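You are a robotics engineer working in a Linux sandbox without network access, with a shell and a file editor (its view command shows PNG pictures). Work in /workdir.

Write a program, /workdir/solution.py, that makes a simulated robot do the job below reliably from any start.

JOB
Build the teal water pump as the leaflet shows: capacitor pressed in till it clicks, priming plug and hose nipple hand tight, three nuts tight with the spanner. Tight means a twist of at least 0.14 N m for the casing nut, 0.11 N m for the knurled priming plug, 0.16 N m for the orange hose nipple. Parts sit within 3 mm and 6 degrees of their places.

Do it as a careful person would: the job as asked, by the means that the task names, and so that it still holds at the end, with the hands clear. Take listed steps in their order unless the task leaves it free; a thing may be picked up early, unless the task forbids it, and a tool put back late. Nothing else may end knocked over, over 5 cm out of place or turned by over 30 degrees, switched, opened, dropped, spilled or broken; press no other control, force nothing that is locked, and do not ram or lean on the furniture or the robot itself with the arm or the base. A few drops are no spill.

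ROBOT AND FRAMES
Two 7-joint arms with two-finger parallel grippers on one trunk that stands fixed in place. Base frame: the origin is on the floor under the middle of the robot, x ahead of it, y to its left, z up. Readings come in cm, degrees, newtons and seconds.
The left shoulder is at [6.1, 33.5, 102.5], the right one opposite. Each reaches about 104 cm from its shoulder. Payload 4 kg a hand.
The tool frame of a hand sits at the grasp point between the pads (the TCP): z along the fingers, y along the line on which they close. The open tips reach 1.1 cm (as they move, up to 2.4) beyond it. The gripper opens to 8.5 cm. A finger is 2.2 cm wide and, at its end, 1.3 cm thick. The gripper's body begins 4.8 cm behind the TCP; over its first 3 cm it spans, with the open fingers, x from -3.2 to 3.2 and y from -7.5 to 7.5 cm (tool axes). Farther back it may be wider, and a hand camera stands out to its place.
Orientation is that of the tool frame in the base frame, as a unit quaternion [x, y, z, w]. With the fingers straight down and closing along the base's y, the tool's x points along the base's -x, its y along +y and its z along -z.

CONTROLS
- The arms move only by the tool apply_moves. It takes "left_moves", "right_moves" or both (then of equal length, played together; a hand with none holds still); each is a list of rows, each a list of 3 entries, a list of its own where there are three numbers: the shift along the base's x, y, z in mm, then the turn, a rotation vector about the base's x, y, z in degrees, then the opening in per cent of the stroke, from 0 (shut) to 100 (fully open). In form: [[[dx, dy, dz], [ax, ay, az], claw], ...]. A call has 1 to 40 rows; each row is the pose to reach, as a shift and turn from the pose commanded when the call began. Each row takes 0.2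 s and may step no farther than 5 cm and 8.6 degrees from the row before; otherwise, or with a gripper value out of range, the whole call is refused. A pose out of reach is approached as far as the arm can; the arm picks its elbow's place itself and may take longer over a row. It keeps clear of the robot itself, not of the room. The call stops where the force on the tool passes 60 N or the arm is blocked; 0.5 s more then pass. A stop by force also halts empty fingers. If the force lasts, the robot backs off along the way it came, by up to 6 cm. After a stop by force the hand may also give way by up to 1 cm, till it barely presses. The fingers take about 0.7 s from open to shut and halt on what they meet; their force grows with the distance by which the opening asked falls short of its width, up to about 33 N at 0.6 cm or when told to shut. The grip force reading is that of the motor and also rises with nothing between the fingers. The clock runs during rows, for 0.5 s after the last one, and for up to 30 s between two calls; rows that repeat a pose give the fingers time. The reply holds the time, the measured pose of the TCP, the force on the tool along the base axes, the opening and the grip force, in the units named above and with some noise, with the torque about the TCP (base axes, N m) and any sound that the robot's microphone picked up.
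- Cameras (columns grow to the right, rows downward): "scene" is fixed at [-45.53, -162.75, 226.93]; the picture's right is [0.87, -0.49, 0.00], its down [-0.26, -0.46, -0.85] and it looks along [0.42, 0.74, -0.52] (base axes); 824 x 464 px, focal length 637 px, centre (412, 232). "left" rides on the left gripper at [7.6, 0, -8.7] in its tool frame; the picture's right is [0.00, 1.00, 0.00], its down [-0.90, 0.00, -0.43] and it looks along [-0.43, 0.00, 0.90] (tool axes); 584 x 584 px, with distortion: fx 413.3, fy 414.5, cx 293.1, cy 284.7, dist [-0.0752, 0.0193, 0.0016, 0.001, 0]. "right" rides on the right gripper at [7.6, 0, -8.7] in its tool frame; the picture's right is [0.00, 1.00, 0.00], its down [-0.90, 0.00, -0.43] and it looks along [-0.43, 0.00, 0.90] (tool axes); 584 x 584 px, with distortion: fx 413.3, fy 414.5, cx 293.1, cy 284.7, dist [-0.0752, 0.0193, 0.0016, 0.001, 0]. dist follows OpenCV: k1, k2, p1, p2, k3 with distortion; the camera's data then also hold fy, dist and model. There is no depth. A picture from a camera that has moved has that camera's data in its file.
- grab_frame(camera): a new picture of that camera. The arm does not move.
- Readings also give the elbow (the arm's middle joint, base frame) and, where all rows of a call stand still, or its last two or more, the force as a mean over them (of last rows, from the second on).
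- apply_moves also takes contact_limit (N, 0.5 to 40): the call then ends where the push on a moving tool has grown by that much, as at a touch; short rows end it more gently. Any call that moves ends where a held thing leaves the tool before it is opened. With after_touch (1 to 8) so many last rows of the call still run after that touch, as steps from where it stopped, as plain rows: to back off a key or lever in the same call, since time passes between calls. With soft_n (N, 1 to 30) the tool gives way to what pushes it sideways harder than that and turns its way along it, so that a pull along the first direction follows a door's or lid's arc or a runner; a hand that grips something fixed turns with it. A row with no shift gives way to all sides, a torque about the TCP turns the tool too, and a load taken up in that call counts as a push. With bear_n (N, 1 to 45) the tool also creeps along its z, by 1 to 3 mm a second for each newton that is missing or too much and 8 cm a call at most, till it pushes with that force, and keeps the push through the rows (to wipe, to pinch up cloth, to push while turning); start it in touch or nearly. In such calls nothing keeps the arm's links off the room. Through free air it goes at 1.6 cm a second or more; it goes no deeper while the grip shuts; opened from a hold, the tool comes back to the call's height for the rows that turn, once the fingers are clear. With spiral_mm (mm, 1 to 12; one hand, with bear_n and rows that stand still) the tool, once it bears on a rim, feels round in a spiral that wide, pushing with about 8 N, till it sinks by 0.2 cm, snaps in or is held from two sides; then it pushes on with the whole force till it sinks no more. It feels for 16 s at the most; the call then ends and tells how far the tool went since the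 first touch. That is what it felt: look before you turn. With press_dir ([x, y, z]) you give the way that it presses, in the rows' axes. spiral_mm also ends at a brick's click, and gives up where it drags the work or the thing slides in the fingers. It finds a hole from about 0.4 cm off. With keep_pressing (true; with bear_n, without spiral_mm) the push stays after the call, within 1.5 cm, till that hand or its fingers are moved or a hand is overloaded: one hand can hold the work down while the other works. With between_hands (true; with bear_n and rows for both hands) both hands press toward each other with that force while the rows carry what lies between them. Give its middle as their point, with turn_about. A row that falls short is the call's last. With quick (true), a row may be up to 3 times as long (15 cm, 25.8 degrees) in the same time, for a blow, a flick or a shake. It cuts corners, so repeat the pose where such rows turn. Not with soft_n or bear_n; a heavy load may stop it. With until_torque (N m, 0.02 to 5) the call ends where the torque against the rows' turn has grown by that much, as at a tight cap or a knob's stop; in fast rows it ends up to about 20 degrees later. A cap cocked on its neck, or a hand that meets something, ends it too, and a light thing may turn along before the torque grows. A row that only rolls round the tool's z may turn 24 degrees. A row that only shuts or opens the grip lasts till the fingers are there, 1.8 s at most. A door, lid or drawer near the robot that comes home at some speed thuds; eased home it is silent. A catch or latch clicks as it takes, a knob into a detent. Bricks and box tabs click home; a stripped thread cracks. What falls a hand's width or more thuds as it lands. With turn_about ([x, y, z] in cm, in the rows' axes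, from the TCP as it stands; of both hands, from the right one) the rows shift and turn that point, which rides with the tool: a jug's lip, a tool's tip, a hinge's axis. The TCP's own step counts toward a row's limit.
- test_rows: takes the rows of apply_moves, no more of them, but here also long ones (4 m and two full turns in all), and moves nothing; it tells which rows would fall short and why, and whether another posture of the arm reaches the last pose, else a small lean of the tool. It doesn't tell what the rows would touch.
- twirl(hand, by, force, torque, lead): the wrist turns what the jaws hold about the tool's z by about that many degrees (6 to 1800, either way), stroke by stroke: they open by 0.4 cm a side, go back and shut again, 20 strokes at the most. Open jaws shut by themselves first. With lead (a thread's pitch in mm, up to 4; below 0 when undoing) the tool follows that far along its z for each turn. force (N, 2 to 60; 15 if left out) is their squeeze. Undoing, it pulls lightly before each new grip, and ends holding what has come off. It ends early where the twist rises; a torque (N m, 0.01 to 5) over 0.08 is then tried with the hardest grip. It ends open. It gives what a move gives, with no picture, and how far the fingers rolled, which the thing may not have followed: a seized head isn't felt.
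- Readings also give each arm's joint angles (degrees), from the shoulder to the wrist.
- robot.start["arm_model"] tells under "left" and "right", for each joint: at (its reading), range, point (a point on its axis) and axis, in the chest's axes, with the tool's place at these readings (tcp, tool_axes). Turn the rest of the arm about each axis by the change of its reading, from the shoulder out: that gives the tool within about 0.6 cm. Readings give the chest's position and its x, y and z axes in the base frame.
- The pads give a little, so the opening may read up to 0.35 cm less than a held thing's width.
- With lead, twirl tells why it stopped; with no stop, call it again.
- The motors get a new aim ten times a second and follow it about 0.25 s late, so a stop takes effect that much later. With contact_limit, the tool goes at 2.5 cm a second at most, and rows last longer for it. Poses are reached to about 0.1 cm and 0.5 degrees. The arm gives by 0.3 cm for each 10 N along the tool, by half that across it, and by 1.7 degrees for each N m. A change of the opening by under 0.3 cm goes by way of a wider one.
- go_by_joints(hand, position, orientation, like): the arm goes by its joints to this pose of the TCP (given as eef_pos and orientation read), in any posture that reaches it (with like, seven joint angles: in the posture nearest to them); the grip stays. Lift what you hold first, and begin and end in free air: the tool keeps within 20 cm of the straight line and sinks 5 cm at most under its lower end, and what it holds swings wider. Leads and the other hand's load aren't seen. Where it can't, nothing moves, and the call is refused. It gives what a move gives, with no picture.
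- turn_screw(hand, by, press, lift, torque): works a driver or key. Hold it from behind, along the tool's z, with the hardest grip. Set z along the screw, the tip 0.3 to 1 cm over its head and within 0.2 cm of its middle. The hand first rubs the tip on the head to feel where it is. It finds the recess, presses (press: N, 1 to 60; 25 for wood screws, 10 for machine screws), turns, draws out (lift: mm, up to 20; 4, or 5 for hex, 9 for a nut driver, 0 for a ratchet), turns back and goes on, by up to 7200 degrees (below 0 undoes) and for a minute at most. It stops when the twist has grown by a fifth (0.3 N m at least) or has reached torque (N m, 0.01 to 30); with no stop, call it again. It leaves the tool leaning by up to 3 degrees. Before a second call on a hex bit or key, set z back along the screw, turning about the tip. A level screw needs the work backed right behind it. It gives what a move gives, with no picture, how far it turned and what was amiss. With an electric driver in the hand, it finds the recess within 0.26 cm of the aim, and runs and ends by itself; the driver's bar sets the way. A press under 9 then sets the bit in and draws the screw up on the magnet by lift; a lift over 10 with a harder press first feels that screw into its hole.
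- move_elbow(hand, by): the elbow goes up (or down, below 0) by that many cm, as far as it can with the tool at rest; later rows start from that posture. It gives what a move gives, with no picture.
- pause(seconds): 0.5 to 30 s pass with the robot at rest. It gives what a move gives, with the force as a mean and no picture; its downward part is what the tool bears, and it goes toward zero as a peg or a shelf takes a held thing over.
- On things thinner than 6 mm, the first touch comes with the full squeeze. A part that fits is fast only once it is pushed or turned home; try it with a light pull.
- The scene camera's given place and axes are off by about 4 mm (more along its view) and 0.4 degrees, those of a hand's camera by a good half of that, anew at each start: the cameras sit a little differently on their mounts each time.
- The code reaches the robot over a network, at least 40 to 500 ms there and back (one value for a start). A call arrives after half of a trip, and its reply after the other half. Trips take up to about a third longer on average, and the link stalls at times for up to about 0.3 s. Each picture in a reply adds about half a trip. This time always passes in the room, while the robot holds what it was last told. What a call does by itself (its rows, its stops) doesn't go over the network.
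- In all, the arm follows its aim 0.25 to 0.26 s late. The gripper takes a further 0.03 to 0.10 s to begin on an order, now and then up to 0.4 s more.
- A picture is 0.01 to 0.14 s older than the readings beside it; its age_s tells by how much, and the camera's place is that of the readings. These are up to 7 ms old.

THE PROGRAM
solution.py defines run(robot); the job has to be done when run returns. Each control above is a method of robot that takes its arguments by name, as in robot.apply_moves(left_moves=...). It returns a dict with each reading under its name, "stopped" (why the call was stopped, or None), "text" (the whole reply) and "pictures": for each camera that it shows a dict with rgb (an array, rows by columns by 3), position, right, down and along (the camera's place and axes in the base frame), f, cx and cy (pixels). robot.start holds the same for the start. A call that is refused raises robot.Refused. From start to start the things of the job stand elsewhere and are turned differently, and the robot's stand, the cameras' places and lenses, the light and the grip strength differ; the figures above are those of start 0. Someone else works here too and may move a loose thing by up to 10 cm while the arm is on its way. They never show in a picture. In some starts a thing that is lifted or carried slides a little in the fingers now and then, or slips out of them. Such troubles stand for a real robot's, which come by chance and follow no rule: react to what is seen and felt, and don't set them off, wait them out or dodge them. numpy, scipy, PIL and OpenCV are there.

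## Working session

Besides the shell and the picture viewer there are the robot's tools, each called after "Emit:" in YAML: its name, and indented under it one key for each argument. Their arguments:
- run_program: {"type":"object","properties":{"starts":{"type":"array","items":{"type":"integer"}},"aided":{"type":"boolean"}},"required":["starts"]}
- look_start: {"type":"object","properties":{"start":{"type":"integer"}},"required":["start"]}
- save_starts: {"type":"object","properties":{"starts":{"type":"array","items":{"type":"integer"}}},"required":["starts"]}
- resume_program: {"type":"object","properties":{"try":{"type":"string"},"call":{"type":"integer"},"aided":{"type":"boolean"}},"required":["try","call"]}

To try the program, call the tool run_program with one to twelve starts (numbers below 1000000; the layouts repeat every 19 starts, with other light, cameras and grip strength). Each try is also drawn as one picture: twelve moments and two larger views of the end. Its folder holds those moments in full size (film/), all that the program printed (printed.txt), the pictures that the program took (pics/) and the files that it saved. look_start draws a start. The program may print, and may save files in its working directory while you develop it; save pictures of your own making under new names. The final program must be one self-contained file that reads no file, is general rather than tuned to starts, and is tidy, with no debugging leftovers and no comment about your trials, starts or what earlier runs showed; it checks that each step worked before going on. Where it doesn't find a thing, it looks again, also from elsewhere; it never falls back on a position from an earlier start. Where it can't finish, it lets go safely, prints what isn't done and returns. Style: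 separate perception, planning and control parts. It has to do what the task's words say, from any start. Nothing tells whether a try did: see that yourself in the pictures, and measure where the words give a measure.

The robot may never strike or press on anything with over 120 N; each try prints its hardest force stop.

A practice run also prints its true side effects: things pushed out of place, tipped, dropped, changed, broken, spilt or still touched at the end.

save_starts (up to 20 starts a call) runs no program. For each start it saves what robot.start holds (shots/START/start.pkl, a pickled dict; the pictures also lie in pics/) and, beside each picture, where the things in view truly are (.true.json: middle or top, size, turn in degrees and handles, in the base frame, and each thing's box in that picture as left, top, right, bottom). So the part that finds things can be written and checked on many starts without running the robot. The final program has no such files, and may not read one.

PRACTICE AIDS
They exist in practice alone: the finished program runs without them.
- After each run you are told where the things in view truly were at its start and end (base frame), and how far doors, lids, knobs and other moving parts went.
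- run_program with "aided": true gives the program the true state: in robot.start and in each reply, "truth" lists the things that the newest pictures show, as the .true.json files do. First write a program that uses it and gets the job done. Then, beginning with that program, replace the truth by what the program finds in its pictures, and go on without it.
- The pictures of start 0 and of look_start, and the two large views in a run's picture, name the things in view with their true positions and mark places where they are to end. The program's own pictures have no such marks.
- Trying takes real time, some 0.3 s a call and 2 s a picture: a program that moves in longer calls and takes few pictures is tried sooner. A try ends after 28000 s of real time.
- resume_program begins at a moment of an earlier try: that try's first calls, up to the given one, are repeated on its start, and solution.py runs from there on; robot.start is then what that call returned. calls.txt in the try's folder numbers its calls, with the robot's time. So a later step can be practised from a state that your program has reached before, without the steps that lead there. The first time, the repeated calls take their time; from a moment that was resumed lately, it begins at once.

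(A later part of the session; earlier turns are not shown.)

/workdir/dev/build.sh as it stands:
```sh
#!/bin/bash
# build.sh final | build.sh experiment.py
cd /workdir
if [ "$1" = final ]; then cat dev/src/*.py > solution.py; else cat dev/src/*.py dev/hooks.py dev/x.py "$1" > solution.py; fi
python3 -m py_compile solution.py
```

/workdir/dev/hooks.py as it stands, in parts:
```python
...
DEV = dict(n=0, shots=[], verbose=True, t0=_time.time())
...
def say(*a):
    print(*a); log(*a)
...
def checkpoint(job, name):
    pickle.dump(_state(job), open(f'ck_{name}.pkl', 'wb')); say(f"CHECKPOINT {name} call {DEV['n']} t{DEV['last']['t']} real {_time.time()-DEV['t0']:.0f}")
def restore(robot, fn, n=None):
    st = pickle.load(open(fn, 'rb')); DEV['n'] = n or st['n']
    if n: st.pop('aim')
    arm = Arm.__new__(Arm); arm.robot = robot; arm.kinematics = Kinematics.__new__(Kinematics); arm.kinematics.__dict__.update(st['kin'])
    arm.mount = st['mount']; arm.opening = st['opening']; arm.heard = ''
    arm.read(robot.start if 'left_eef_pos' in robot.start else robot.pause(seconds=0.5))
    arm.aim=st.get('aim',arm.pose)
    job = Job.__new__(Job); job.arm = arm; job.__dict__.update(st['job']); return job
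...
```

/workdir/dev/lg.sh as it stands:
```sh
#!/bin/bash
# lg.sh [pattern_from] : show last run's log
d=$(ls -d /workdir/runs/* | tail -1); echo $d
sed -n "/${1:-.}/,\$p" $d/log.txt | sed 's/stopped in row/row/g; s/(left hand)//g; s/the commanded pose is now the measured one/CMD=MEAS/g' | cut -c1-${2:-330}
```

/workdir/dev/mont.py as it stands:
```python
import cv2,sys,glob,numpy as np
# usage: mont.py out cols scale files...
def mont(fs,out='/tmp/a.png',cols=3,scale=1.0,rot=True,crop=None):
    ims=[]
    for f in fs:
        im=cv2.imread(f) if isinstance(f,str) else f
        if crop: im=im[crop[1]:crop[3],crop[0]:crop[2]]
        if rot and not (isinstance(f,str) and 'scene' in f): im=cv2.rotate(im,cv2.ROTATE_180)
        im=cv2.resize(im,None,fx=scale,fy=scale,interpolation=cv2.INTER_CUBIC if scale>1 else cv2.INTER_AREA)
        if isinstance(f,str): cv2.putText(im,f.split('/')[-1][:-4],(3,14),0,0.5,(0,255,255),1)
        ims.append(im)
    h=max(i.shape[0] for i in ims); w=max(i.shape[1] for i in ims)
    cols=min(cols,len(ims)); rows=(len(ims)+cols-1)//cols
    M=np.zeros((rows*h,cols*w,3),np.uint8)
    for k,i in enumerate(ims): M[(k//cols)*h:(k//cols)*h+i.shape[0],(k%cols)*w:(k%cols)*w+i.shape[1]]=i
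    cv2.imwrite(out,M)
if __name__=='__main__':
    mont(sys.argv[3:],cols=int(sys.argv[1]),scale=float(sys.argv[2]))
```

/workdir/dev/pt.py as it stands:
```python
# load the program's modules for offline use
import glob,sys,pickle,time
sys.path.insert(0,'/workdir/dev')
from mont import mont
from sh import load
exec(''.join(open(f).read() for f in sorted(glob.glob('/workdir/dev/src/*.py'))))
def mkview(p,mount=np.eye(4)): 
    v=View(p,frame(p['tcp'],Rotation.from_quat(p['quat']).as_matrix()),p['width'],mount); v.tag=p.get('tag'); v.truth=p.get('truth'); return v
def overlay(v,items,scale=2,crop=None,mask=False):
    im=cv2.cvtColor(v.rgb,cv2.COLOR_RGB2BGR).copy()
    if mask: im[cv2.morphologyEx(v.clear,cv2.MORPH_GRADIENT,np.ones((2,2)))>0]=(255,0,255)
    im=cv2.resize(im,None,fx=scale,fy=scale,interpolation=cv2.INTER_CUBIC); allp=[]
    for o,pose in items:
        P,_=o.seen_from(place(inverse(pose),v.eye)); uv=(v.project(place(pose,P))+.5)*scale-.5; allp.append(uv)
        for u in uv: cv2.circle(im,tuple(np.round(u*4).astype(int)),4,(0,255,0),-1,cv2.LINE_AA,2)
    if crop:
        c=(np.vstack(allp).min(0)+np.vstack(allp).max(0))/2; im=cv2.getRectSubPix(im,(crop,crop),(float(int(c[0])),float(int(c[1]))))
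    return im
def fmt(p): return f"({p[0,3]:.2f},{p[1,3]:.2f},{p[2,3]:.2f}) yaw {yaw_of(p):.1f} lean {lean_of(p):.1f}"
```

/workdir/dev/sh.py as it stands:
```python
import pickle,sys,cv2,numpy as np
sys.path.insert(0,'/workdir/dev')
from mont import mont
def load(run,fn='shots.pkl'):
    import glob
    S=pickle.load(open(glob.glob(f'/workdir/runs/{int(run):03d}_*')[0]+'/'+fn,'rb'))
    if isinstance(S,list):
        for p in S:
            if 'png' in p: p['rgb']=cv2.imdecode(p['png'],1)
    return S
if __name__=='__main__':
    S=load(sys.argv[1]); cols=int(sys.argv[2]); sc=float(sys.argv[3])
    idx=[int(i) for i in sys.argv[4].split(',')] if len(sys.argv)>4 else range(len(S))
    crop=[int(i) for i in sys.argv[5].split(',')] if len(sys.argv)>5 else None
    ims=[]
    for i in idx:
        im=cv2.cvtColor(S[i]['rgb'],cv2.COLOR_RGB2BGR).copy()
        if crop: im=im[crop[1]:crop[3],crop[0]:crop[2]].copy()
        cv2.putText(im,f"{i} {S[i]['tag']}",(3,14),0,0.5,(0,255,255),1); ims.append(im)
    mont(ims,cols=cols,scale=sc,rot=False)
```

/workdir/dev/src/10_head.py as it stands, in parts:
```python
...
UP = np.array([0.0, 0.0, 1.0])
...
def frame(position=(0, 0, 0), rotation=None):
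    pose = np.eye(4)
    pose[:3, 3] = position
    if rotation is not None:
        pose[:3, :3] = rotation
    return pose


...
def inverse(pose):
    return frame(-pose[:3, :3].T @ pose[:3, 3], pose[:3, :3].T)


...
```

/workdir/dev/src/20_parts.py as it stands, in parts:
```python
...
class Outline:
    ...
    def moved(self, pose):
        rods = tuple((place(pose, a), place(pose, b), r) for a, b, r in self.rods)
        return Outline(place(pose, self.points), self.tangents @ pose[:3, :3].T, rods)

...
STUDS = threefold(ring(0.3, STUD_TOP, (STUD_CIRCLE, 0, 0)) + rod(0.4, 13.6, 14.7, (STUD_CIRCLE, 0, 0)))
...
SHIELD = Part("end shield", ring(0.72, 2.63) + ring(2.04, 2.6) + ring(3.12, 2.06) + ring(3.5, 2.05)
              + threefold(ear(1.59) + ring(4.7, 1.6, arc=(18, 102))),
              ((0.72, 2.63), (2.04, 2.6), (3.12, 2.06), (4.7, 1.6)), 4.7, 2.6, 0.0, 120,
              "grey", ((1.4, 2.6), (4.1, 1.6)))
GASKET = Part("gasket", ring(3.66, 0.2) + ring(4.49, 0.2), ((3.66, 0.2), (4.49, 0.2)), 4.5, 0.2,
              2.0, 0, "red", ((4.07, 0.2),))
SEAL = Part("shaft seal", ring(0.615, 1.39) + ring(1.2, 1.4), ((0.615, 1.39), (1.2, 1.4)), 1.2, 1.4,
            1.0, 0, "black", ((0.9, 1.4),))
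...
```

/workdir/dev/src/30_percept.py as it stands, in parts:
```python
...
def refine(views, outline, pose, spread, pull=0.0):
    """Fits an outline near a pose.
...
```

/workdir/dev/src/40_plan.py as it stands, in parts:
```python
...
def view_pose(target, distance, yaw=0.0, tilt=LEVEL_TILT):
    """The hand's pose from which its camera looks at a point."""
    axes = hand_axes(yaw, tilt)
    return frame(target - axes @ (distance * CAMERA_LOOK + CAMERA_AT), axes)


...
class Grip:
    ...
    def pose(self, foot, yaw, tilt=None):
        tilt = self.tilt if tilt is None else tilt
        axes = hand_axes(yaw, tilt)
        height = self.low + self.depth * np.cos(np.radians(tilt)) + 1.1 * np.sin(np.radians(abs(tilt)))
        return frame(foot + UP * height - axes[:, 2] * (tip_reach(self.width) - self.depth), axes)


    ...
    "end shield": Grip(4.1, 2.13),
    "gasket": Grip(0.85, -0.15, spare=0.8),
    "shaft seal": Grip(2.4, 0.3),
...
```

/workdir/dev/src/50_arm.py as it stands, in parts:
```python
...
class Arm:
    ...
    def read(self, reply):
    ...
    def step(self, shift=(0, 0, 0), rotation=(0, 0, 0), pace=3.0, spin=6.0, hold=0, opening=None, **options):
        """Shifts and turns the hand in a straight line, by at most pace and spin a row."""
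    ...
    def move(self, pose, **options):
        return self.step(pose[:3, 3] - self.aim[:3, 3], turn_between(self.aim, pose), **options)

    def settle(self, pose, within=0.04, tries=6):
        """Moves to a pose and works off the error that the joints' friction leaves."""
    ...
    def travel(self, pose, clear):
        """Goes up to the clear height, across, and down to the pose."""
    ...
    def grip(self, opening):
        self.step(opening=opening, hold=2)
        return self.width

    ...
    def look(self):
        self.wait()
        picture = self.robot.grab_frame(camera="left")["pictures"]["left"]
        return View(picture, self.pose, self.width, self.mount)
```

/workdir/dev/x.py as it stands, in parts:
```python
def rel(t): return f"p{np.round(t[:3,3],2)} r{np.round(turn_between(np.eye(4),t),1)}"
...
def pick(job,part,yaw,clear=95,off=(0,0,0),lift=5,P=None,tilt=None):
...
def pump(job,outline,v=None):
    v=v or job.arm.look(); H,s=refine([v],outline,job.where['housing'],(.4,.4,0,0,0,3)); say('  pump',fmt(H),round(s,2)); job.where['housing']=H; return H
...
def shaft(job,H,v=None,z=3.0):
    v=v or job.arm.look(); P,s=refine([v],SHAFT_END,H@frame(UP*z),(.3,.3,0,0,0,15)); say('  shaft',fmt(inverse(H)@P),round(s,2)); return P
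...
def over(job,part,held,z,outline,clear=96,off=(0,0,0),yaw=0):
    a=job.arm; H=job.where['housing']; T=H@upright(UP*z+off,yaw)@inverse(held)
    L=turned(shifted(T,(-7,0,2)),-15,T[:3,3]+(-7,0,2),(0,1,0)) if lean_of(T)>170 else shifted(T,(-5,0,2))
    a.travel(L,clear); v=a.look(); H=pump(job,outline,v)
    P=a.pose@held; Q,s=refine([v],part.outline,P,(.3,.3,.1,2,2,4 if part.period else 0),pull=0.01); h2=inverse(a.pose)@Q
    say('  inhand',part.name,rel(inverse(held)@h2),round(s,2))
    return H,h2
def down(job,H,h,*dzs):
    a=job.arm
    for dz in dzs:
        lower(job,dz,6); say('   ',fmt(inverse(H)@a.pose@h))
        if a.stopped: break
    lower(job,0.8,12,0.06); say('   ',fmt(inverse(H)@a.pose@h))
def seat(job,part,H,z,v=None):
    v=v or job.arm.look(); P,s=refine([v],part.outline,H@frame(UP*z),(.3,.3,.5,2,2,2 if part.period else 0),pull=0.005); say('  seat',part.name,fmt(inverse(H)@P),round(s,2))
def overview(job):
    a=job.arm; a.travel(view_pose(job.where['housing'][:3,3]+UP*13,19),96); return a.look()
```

View /tmp/a.png

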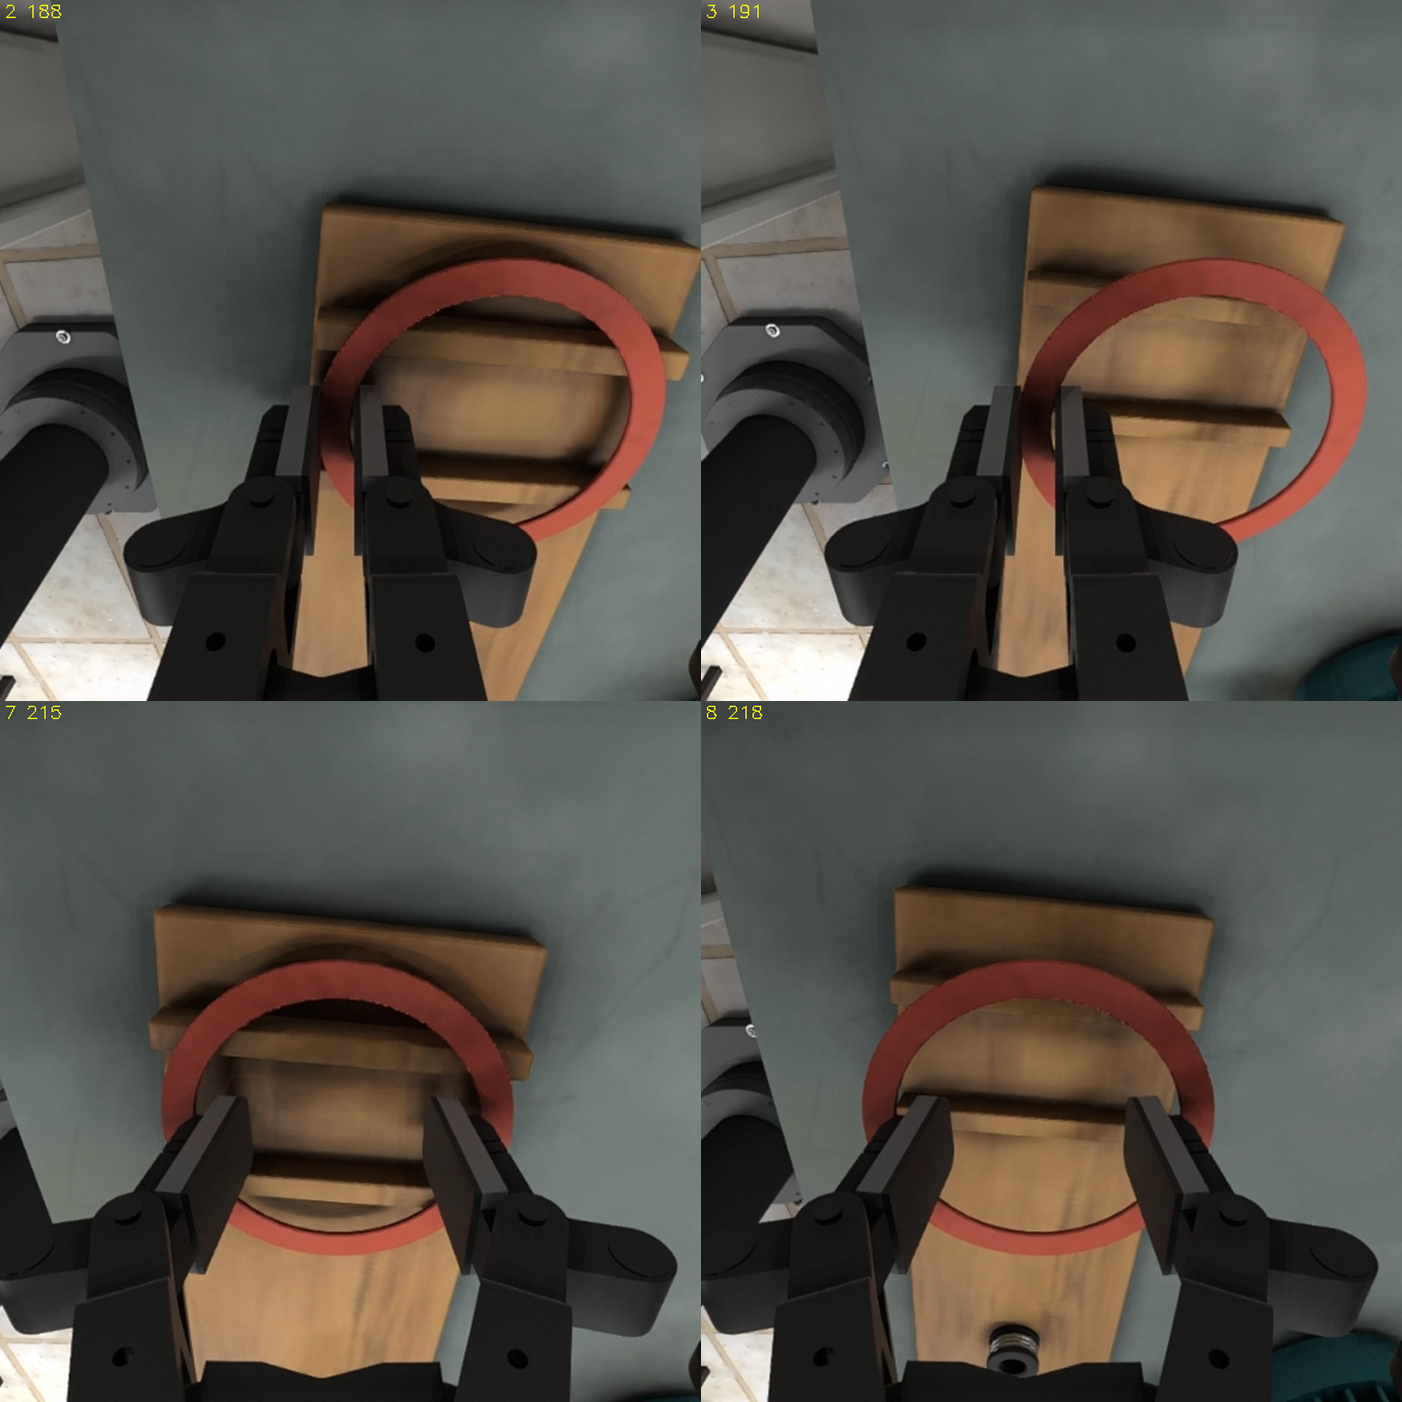

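```bash
cd /workdir
sed -i 's/Grip(0.85, -0.15, spare=0.8)/Grip(1.0, -0.45, spare=0.7)/' dev/src/40_plan.py
cat >> dev/x.py <<'E'
TOP=STUDS+SHIELD.outline.moved(frame(UP*10.8))
E
cat > dev/e.py <<'E'
def body(robot):
    job=restore(robot,'/workdir/runs/010_start0/ck_shield.pkl'); a=job.arm; B=74.03
    DEV['truth']=['gasket','seal','impeller']
    held,h2=pick(job,GASKET,90,clear=96,lift=3,off=(-4.0,0,0))
    H=job.where['housing']; T=lambda z: H@frame(UP*z)@inverse(h2)
    a.travel(T(17.2),96); v=a.look(); H=pump(job,TOP,v)
    P=a.pose@h2; Q,s=refine([v],GASKET.outline,P,(.3,.3,.1,2,2,0),pull=0.01); say(rel(inverse(P)@Q),s); h2=inverse(a.pose)@Q
    a.move(T(14),pace=1.0); a.settle(T(13.7)); v=a.look(); H=pump(job,TOP,v)
    down(job,H,h2,2.0); a.look()
    a.grip(1.6); a.look(); a.step(UP*7); v=overview(job); H=pump(job,TOP,v); seat(job,GASKET,H,12.4,v)
    checkpoint(job,'gasket')
    held,h2=pick(job,SEAL,0,clear=96,lift=4)
    H,h2=over(job,SEAL,held,17.2,TOP)
    a.move(H@frame(UP*17.2)@inverse(h2));a.settle(H@frame(UP*16.6)@inverse(h2)); a.look()
    down(job,H,h2,4)
    a.grip(3.4); a.step(UP*7);  v=overview(job); H=pump(job,TOP,v); seat(job,SEAL,H,13.4,v); shaft(job,H,v)
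    a.move(view_pose(H[:3,3]+UP*16.4,14)); a.look()
    checkpoint(job,'seal')
    P=job.where['impeller']
    a.travel(view_pose(P[:3,3]+UP,14),96); a.look()
    a.move(view_pose(P[:3,3]+UP,16,0,-10)); a.look()
E
dev/build.sh dev/e.py
```

```text
(no output)
```

Emit:
resume_program:
  try: "010_start0"
  call: 168
  aided: true

```text
start 0: the program ran to its end; ended at 387 s after 83 calls; force stops 0; side effects: none; picture: runs/012_start0/film.png
truly, at the start (base frame, cm): teal pump housing middle [74.6, 29.9, 81.4], turned -90.0 degrees; pump rotor middle [80.2, 56.5, 82.3], turned -95.0 degrees; pump bearing middle [57.4, 43.0, 75.5], turned -96.0 degrees; end shield middle [74.0, 43.7, 75.3], turned -87.0 degrees; red gasket middle [58.3, 52.1, 76.1], turned -96.0 degrees; shaft seal middle [56.8, 37.0, 75.7], turned -96.0 degrees; brass impeller middle [56.1, 30.0, 75.7], turned -96.0 degrees; teal pump casing middle [80.5, 14.8, 77.1], turned -101.0 degrees; pump capacitor middle [68.5, 6.2, 78.7], turned -90.0 degrees; casing nut middle [60.9, 19.8, 75.5], turned -82.0 degrees; casing nut middle [61.5, 15.3, 75.5], turned -82.0 degrees; casing nut middle [62.1, 10.8, 75.5], turned -82.0 degrees; knurled priming plug middle [68.5, 19.9, 76.1], turned -90.0 degrees; orange hose nipple middle [68.5, 13.5, 77.2], turned -90.0 degrees; pump parts board middle [57.3, 42.2, 75.0], turned -96.0 degrees; spanner middle [55.3, 9.4, 75.8], turned -92.0 degrees
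truly, at the end (base frame, cm): teal pump housing middle [72.3, 30.3, 81.4], turned -90.0 degrees; brass impeller middle [56.1, 30.0, 75.7], turned -96.0 degrees; teal pump casing middle [80.5, 14.8, 77.1], turned -101.0 degrees; pump capacitor middle [66.1, 30.4, 81.3], turned -90.0 degrees; casing nut middle [60.9, 19.8, 75.5], turned -82.0 degrees; pump parts board middle [57.3, 42.2, 75.0], turned -96.0 degrees; nut holder middle [61.5, 15.3, 74.7], turned -82.0 degrees; spanner rest middle [55.3, 9.4, 74.8], turned -92.0 degrees; spanner middle [55.3, 9.4, 75.8], turned -92.0 degrees; fittings holder middle [68.5, 12.7, 74.9], turned -90.0 degrees; rotor rest middle [80.0, 56.4, 75.3], turned -95.0 degrees; red test lead middle [62.4, -5.2, 74.2]; leaflet middle [98.8, 32.6, 87.2], turned -89.0 degrees; red plug middle [75.5, -7.2, 74.6], turned -90.0 degrees; black test lead middle [62.4, -29.2, 74.2]; yellow test lead middle [62.4, -13.2, 74.2]
  spot gasket (58.32,52.16,76.03) y0.0 l0.0 0.8
  inhand gasket d [0.02 0.   0.01] [-0.  -0.1 -0. ] 0.71 prior score [0.63] w 1.02
  pump (73.72,30.38,74.06) y-0.5 l0.0 0.45
p[-0.01  0.03 -0.01] r[-0.6 -0.1  0. ] 0.6618096425071848
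  pump (73.79,30.38,74.06) y-0.1 l0.0 0.44
  lowered 0.01 of 2.00 F[-1.2  0.2  0.9] stopped in row 7 (left hand): the force 
    (0.13,0.03,13.95) y-0.2 l1.0
  lowered 0.07 of 0.80 F[-3.7  0.3 10. ] 
    (0.21,0.03,13.95) y-0.2 l1.9
  pump (73.75,30.29,74.06) y-0.5 l0.0 0.64
  seat gasket (-0.08,0.01,12.34) y0.0 l2.0 0.69
CHECKPOINT gasket call 208 t328.3 real 58
  spot shaft seal (56.89,36.96,75.06) y0.0 l0.0 0.59
  inhand shaft seal d [-0.08  0.04 -0.07] [ 0.1  0.5 -0. ] 0.55 prior score [0.42] w 2.4
  pump (73.75,30.29,74.06) y-0.4 l0.0 0.69
  inhand shaft seal p[-0.04  0.02 -0.02] r[-0.1  0.3  0. ] 0.47
  lowered 3.25 of 4.00 F[-0.3  0.1  0.2] stopped in row 33 (left hand): the force
    (-0.02,0.01,13.38) y-0.0 l0.1
  lowered 0.00 of 0.80 F[-4.7 -1.  10.2] 
    (-0.01,0.01,13.38) y-0.0 l0.1
  pump (73.73,30.27,74.06) y-0.4 l0.0 0.71
  seat shaft seal (-0.04,0.02,13.21) y-0.0 l0.5 0.89
  shaft (-0.02,-0.04,3.00) y-19.1 l0.0 0.63
CHECKPOINT seal call 243 t377.7 real 109
real 117 calls 251
```

```bash
cd /workdir; dev/lg.sh "inhand gasket" 260
```

```text
/workdir/runs/012_start0
  inhand gasket d [0.02 0.   0.01] [-0.  -0.1 -0. ] 0.71 prior score [0.63] w 1.02
#182 apply [6] [0.0,-1.1,150.1] r0.6 c0  t293.5 -> [54.34,52.03,96.08] y89.8 l0.2 F[0.5,0.4,-0.1] T[0.0,0.0,-0.04] w1.02 g32.3 q3,4=30,79 
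#183 go_by   t296.1 -> [69.77,30.04,96.01] y91.0 l0.2 F[0.0,0.1,-0.5] T[0.0,-0.01,0.01] w1.02 g32.4 q3,4=11,44 
#184 apply [1] [0.0,0.0,-27.9] r0.0 c0  t297.0 -> [69.71,30.12,93.21] y91.0 l0.2 F[0.0,-0.6,0.1] T[0.01,0.01,-0.01] w1.02 g32.6 q3,4=11,48 
#186 picture 2
   T gasket [73.7, 30.2, 91.3] y-95.0 t0; seal [56.8, 37.0, 75.7] y-96.0 t0; impeller [56.1, 30.0, 75.7] y-96.0 t0
  pump (73.72,30.38,74.06) y-0.5 l0.0 0.45
p[-0.01  0.03 -0.01] r[-0.6 -0.1  0. ] 0.6618096425071848
#187 apply [4] [-0.2,2.7,-31.8] r1.7 c0  t299.8 -> [69.7,30.37,90.01] y89.5 l0.4 F[0.5,0.8,0.8] T[0.0,-0.02,0.0] w1.02 g32.6 q3,4=11,52 
#188 apply [4] [0.0,0.0,-3.0] r0.0 c0  t301.1 -> [69.75,30.31,89.95] y89.5 l0.7 F[-1.0,0.3,3.8] T[0.02,-0.16,0.0] w1.02 g33.2 q3,4=11,52 
#189 apply [4] [-0.1,0.3,-1.3] r0.4 c0  t302.5 -> [69.71,30.39,89.96] y89.1 l0.5 F[-0.2,0.4,3.6] T[-0.02,-0.18,-0.01] w1.02 g33.1 q3,4=10,52 
#190 apply [4] [0.1,-0.2,-1.4] r0.0 c0  t303.9 -> [69.75,30.34,89.94] y89.0 l0.6 F[-0.6,-0.1,5.7] T[-0.03,-0.22,0.03] w1.02 g33.2 q3,4=10,52 
#191 apply [4] [-0.1,0.1,-1.2] r0.5 c0  t305.2 -> [69.8,30.38,89.93] y89.5 l1.0 F[-0.4,0.3,7.4] T[0.0,-0.31,-0.01] w1.02 g32.6 q3,4=11,52 
#192 apply [4] [-0.4,-0.1,-1.2] r0.5 c0  t306.6 -> [69.85,30.36,89.95] y89.5 l0.6 F[-0.9,1.1,9.3] T[0.0,-0.35,0.0] w1.02 g32.6 q3,4=11,51 
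#193 apply [4] [-0.7,0.0,-1.3] r0.0 c0  t308.0 -> [69.84,30.36,89.95] y89.5 l0.6 F[-1.6,-0.6,10.0] T[-0.03,-0.39,-0.03] w1.02 g33.1 q3,4=11,51 
#194 apply [4] [-0.7,0.0,-1.3] r0.0 c0  t309.3 -> [69.82,30.39,89.93] y89.5 l0.7 F[-0.9,-0.1,11.5] T[0.0,-0.41,0.01] w1.02 g32.8 q3,4=11,52 
#196 picture 3
   T gasket [73.8, 30.3, 88.1] y-96.0 t0; seal [56.8, 37.0, 75.7] y-96.0 t0; impeller [56.1, 30.0, 75.7] y-96.0 t0
  pump (73.79,30.38,74.06) y-0.1 l0.0 0.44
#197 apply [17] [-0.0,-0.0,-20.0] r0.0 c0 {'contact_limit': 6} t312.5 -> [69.89,30.39,89.92] y89.5 l1.1 F[-1.2,0.2,0.9] T[-0.02,-0.03,-0.01] w1.02 g33.0 q3,4=11,53 row 7 : the force on the tool changed by as much as was asked; the commanded pose now lies on th
  lowered 0.01 of 2.00 F[-1.2  0.2  0.9] row 7 : the force 
    (0.13,0.03,13.95) y-0.2 l1.0
#198 apply [14] [-0.0,-0.0,-8.0] r0.0 c0 {'contact_limit': 12} t315.9 -> [69.94,30.39,89.85] y89.5 l2.0 F[-3.7,0.3,10.0] T[0.04,-0.38,0.06] w1.02 g33.1 q3,4=11,55 
  lowered 0.07 of 0.80 F[-3.7  0.3 10. ] 
    (0.21,0.03,13.95) y-0.2 l1.9
#200 picture 4
   T gasket [74.0, 30.4, 88.1] y-96.0 t2; seal [56.8, 37.0, 75.7] y-96.0 t0; impeller [56.1, 30.0, 75.7] y-96.0 t0
#201 apply [3] [0.0,0.0,0.0] r0.0 c19  t318.9 -> [69.94,30.4,89.86] y89.5 l2.0 F[-1.4,0.0,-0.7] T[-0.02,0.01,0.03] w1.55 g0.0 q3,4=11,55 
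#203 picture 5
   T gasket [73.7, 30.3, 86.5] y-95.0 t0; seal [56.8, 37.0, 75.7] y-96.0 t0; impeller [56.1, 30.0, 75.7] y-96.0 t0
#204 apply [3] [0.0,0.0,70.0] r0.0 c19  t321.2 -> [69.95,30.53,95.96] y89.5 l1.1 F[0.2,-0.4,-0.3] T[-0.01,0.04,0.01] w1.55 g0.2 q3,4=11,45 
#205 go_by   t326.5 -> [70.63,30.4,96.0] y0.0 l25.4 F[0.5,0.1,-0.5] T[0.01,-0.03,0.0] w1.55 g0.0 q3,4=9,83 
#206 apply [1] [0.0,0.0,-10.7] r0.0 c19  t327.3 -> [70.67,30.36,94.9] y0.1 l25.4 F[-0.5,0.8,0.0] T[0.0,0.01,0.04] w1.55 g0.0 q3,4=8,84 
#208 picture 6
   T gasket [73.7, 30.3, 86.5] y-95.0 t0; impeller [56.1, 30.0, 75.7] y-96.0 t0
  pump (73.75,30.29,74.06) y-0.5 l0.0 0.64
  seat gasket (-0.08,0.01,12.34) y0.0 l2.0 0.69
CHECKPOINT gasket call 208 t328.3 real 58
#209 apply [1] [-0.0,-0.1,10.7] r0.1 c19  t329.4 -> [70.59,30.41,95.93] y0.1 l25.3 F[0.2,0.0,0.4] T[-0.02,0.01,-0.03] w1.55 g0.1 q3,4=8,83 
#210 go_by   t331.6 -> [56.84,36.96,95.95] y-0.2 l0.3 F[0.1,0.2,-0.3] T[0.02,0.02,0.0] w1.55 g0.1 q3,4=8,81 
#211 apply [5] [0.0,0.0,-131.3] r0.0 c19  t333.2 -> [56.81,37.08,82.87] y-0.2 l0.2 F[0.0,0.2,0.1] T[0.03,-0.03,-0.02] w1.55 g0.0 q3,4=7,91 
#212 apply [3] [0.0,0.0,0.0] r0.0 c47  t334.8 -> [56.85,37.02,82.97] y-0.2 l0.2 F[1.0,0.0,-1.1] T[0.0,-0.04,0.01] w4.04 g0.1 q3,4=7,91 
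#214 picture 7
   T gasket [73.7, 30.3, 86.5] y-95.0 t0; seal [56.8, 37.0, 75.7] y-96.0 t0; impeller [56.1, 30.0, 75.7] y-96.0 t0
  spot shaft seal (56.89,36.96,75.06) y0.0 l0.0 0.59
#215 apply [3] [0.6,0.0,-41.0] r0.0 c47  t337.2 -> [56.89,36.97,78.8] y-0.1 l0.2 F[-0.2,-0.4,0.3] T[0.0,0.0,-0.03] w4.04 g0.1 q3,4=6,92 
#216 apply [4] [0.0,0.0,-10.0] r0.0 c47  t338.5 -> [56.81,36.92,77.83] y-0.1 l0.2 F[-0.3,-0.5,-0.4] T[-0.01,0.03,0.0] w4.04 g0.1 q3,4=6,93 
#217 apply [4] [0.5,0.3,-0.4] r0.0 c47  t339.9 -> [56.88,37.01,77.79] y-0.1 l0.2 F[-0.5,-0.2,0.0] T[-0.06,0.01,0.0] w4.04 g0.0 q3,4=6,93 
#218 apply [3] [0.0,0.0,0.0] r0.0 c0  t341.5 -> [56.87,37.01,77.78] y-0.1 l0.2 F[-1.4,0.0,-0.7] T[0.01,0.01,0.01] w2.4 g32.7 q3,4=6,93 
#219 apply [4] [0.0,0.0,40.0] r0.0 c0  t342.8 -> [56.91,37.03,81.82] y-0.2 l0.2 F[0.1,0.2,0.5] T[0.02,-0.01,0.0] w2.4 g32.6 q3,4=7,91 
#221 picture 8
   T gasket [73.7, 30.3, 86.5] y-95.0 t0; seal [56.9, 37.0, 79.7] y-96.0 t0; impeller [56.1, 30.0, 75.7] y-96.0 t0
  inhand shaft seal d [-0.08  0.04 -0.07] [ 0.1  0.5 -0. ] 0.55 prior score [0.42] w 2.4
#222 apply [5] [-0.0,0.1,142.7] r0.3 c0  t345.6 -> [56.86,36.83,96.04] y-0.1 l0.2 F[0.2,-0.5,0.2] T[-0.05,0.08,-0.01] w2.4 g32.8 q3,4=9,81 
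#223 go_by   t347.3 -> [66.74,30.27,96.02] y-0.5 l14.9 F[0.1,0.0,0.6] T[0.0,-0.01,-0.05] w2.4 g32.7 q3,4=10,78 
#225 picture 9
   T gasket [73.7, 30.3, 86.5] y-95.0 t0; seal [67.2, 30.3, 94.0] y-96.0 t15; impeller [56.1, 30.0, 75.7] y-96.0 t0
  pump (73.75,30.29,74.06) y-0.4 l0.0 0.69
  inhand shaft seal p[-0.04  0.02 -0.02] r[-0.1  0.3  0. ] 0.47
#226 apply [3] [70.2,-0.3,-20.0] r14.7 c0  t350.1 -> [73.64,30.21,94.19] y-0.6 l0.4 F[0.9,-0.4,-0.1] T[0.01,0.02,-0.01] w2.4 g32.9 q3,4=10,29 
#227 apply [4] [1.2,1.0,-7.9] r0.1 c0  t351.4 -> [73.83,30.28,93.29] y-0.6 l0.4 F[0.3,0.7,0.4] T[-0.02,0.02,0.02] w2.4 g32.8 q3,4=10,30 
#228 apply [4] [-0.4,0.2,0.6] r0.0 c0  t352.8 -> [73.82,30.4,93.38] y-0.6 l0.4 F[0.2,-0.3,-0.5] T[0.02,0.02,0.01] w2.4 g32.6 q3,4=10,30 
#229 apply [4] [-0.4,-0.5,0.1] r0.0 c0  t354.1 -> [73.82,30.39,93.36] y-0.6 l0.4 F[0.2,1.1,-0.6] T[0.01,0.03,-0.02] w2.4 g32.3 q3,4=10,30 
#230 apply [4] [-0.4,-0.5,0.2] r0.0 c0  t355.5 -> [73.75,30.29,93.43] y-0.6 l0.4 F[0.7,0.7,0.4] T[0.0,0.01,-0.05] w2.4 g32.7 q3,4=10,30 
#232 picture 10
   T gasket [73.7, 30.3, 86.5] y-95.0 t0; seal [73.7, 30.3, 91.3] y-96.0 t0; impeller [56.1, 30.0, 75.7] y-96.0 t0
#233 apply [34] [-0.0,-0.0,-40.0] r0.0 c0 {'contact_limit': 6} t363.8 -> [73.73,30.33,90.18] y-0.6 l0.4 F[-0.3,0.1,0.2] T[0.0,0.01,0.0] w2.4 g33.2 q3,4=10,35 row 33 : the force on the tool changed by as much as was asked; the commanded pose now lies on the row
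  lowered 3.25 of 4.00 F[-0.3  0.1  0.2] row 33 : the force
    (-0.02,0.01,13.38) y-0.0 l0.1
#234 apply [14] [-0.0,-0.0,-8.0] r0.0 c0 {'contact_limit': 12} t367.1 -> [73.74,30.33,90.18] y-0.6 l0.4 F[-4.7,-1.0,10.2] T[-0.02,0.1,-0.01] w2.4 g32.8 q3,4=9,36 
  lowered 0.00 of 0.80 F[-4.7 -1.  10.2] 
    (-0.01,0.01,13.38) y-0.0 l0.1
#235 apply [3] [0.0,0.0,0.0] r0.0 c40  t368.9 -> [73.73,30.33,90.18] y-0.6 l0.4 F[-0.3,-1.2,0.7] T[0.01,0.0,-0.02] w3.35 g0.2 q3,4=9,35 
#236 apply [3] [0.0,0.0,70.0] r0.0 c40  t370.1 -> [73.61,30.39,96.23] y-0.6 l0.4 F[-0.3,0.8,-0.4] T[0.0,-0.01,0.02] w3.35 g0.0 q3,4=9,25 
#237 go_by   t373.7 -> [70.62,30.25,96.08] y-0.2 l25.5 F[0.7,-0.3,-0.2] T[-0.04,0.02,-0.03] w3.35 g0.1 q3,4=9,83 
#238 apply [1] [0.0,0.0,-10.7] r0.0 c40  t374.5 -> [70.74,30.22,94.91] y-0.1 l25.5 F[0.1,0.1,-0.6] T[-0.02,0.02,0.01] w3.35 g0.1 q3,4=9,84 
#240 picture 11
   T gasket [73.7, 30.3, 86.5] y-95.0 t0; seal [73.7, 30.3, 88.1] y-96.0 t0; impeller [56.1, 30.0, 75.7] y-96.0 t0
  pump (73.73,30.27,74.06) y-0.4 l0.0 0.71
  seat shaft seal (-0.04,0.02,13.21) y-0.0 l0.5 0.89
  shaft (-0.02,-0.04,3.00) y-19.1 l0.0 0.63
#241 apply [1] [-0.2,-0.2,-16.0] r0.0 c40  t376.6 -> [70.59,30.29,93.41] y-0.1 l25.5 F[0.5,-0.4,-0.6] T[-0.02,0.01,0.0] w3.35 g0.0 q3,4=9,85 
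#243 picture 12
   T gasket [73.7, 30.3, 86.5] y-95.0 t0; seal [73.7, 30.3, 88.1] y-96.0 t0; impeller [56.1, 30.0, 75.7] y-96.0 t0
CHECKPOINT seal call 243 t377.7 real 109
#244 apply [1] [-0.1,0.1,26.7] r0.2 c40  t378.5 -> [70.71,30.36,96.07] y-0.2 l25.4 F[0.3,0.1,-0.4] T[-0.03,-0.04,-0.03] w3.35 g0.0 q3,4=9,82 
#245 go_by   t380.8 -> [53.0,29.96,96.07] y-0.2 l25.7 F[0.1,0.5,0.5] T[-0.01,0.01,0.0] w3.35 g0.2 q3,4=11,116 
#246 apply [6] [0.0,0.0,-170.5] r0.0 c40  t382.5 -> [52.91,29.98,79.01] y-0.2 l25.7 F[-0.1,-0.7,0.0] T[0.05,-0.04,0.0] w3.35 g0.0 q3,4=3,127 
#248 picture 13
   T gasket [73.7, 30.3, 86.5] y-95.0 t0; impeller [56.1, 30.0, 75.7] y-96.0 t0
#249 apply [6] [34.1,0.0,29.1] r35.5 c40  t385.5 -> [56.45,30.01,81.97] y-0.1 l10.3 F[-0.5,-0.3,-0.7] T[0.02,-0.02,-0.01] w3.35 g0.1 q3,4=5,80 
#251 picture 14
   T gasket [73.7, 30.3, 86.5] y-95.0 t0; impeller [56.1, 30.0, 75.7] y-96.0 t0
real 117 calls 251
```

```bash
cd /workdir; python3 dev/sh.py 12 3 1.0 3,5,6,12,13,14
```

```text
(no output)
```

View /tmp/a.png

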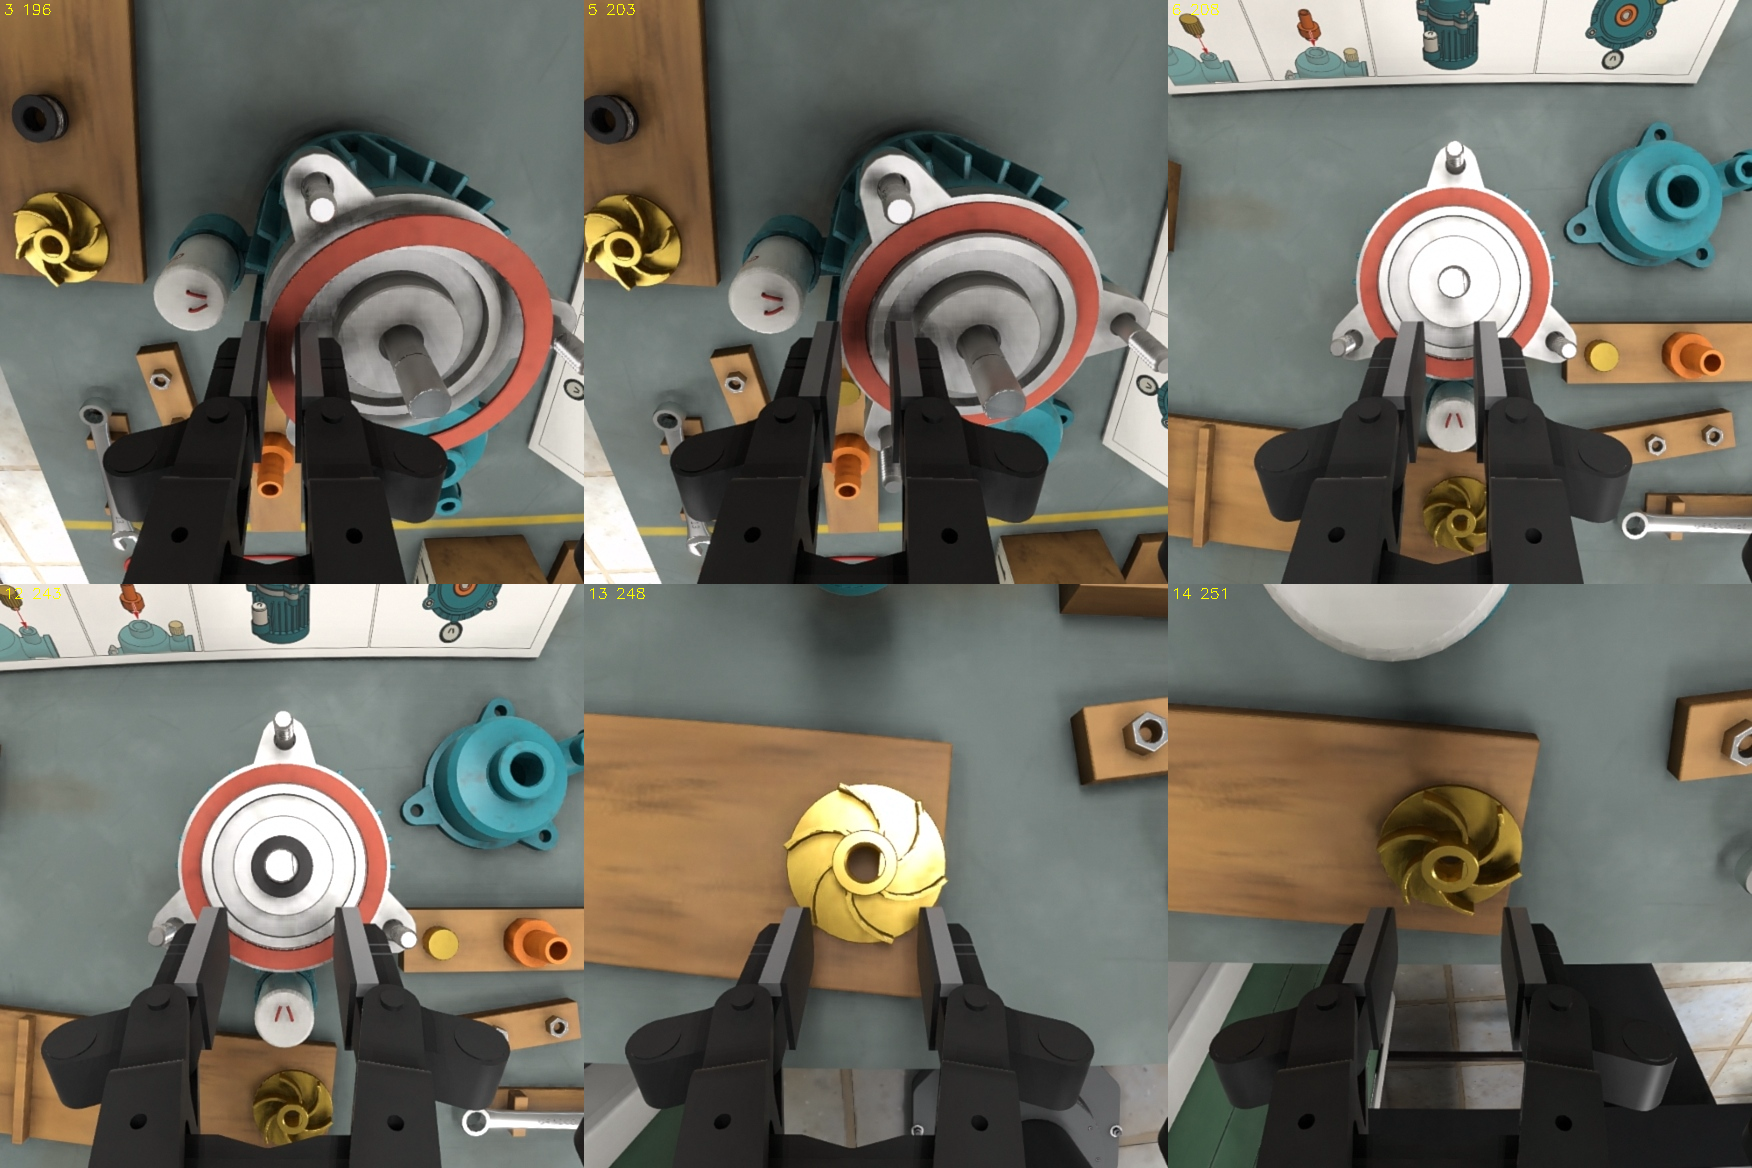

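```bash
cd /workdir
python3 - <<'E'
exec(open('dev/pt.py').read())
S=load(12); ck=pickle.load(open('runs/012_start0/ck_seal.pkl','rb')); M=ck['mount']
V=[mkview(p,M) for p in S]
ims=[]
for i,c in ((13,(281,278)),(14,(282,266)),(3,(60,238)),(12,(282,282)),(3,(410,370)),(9,(290,200))):
    im=cv2.cvtColor(V[i].rgb,cv2.COLOR_RGB2BGR); n=180 if i in(13,14,9) else 120
    ims.append(cv2.resize(cv2.getRectSubPix(im,(n,n),c),(600,600),interpolation=cv2.INTER_CUBIC))
mont(ims,cols=3,scale=1,rot=False)
E
```

```text
(no output)
```

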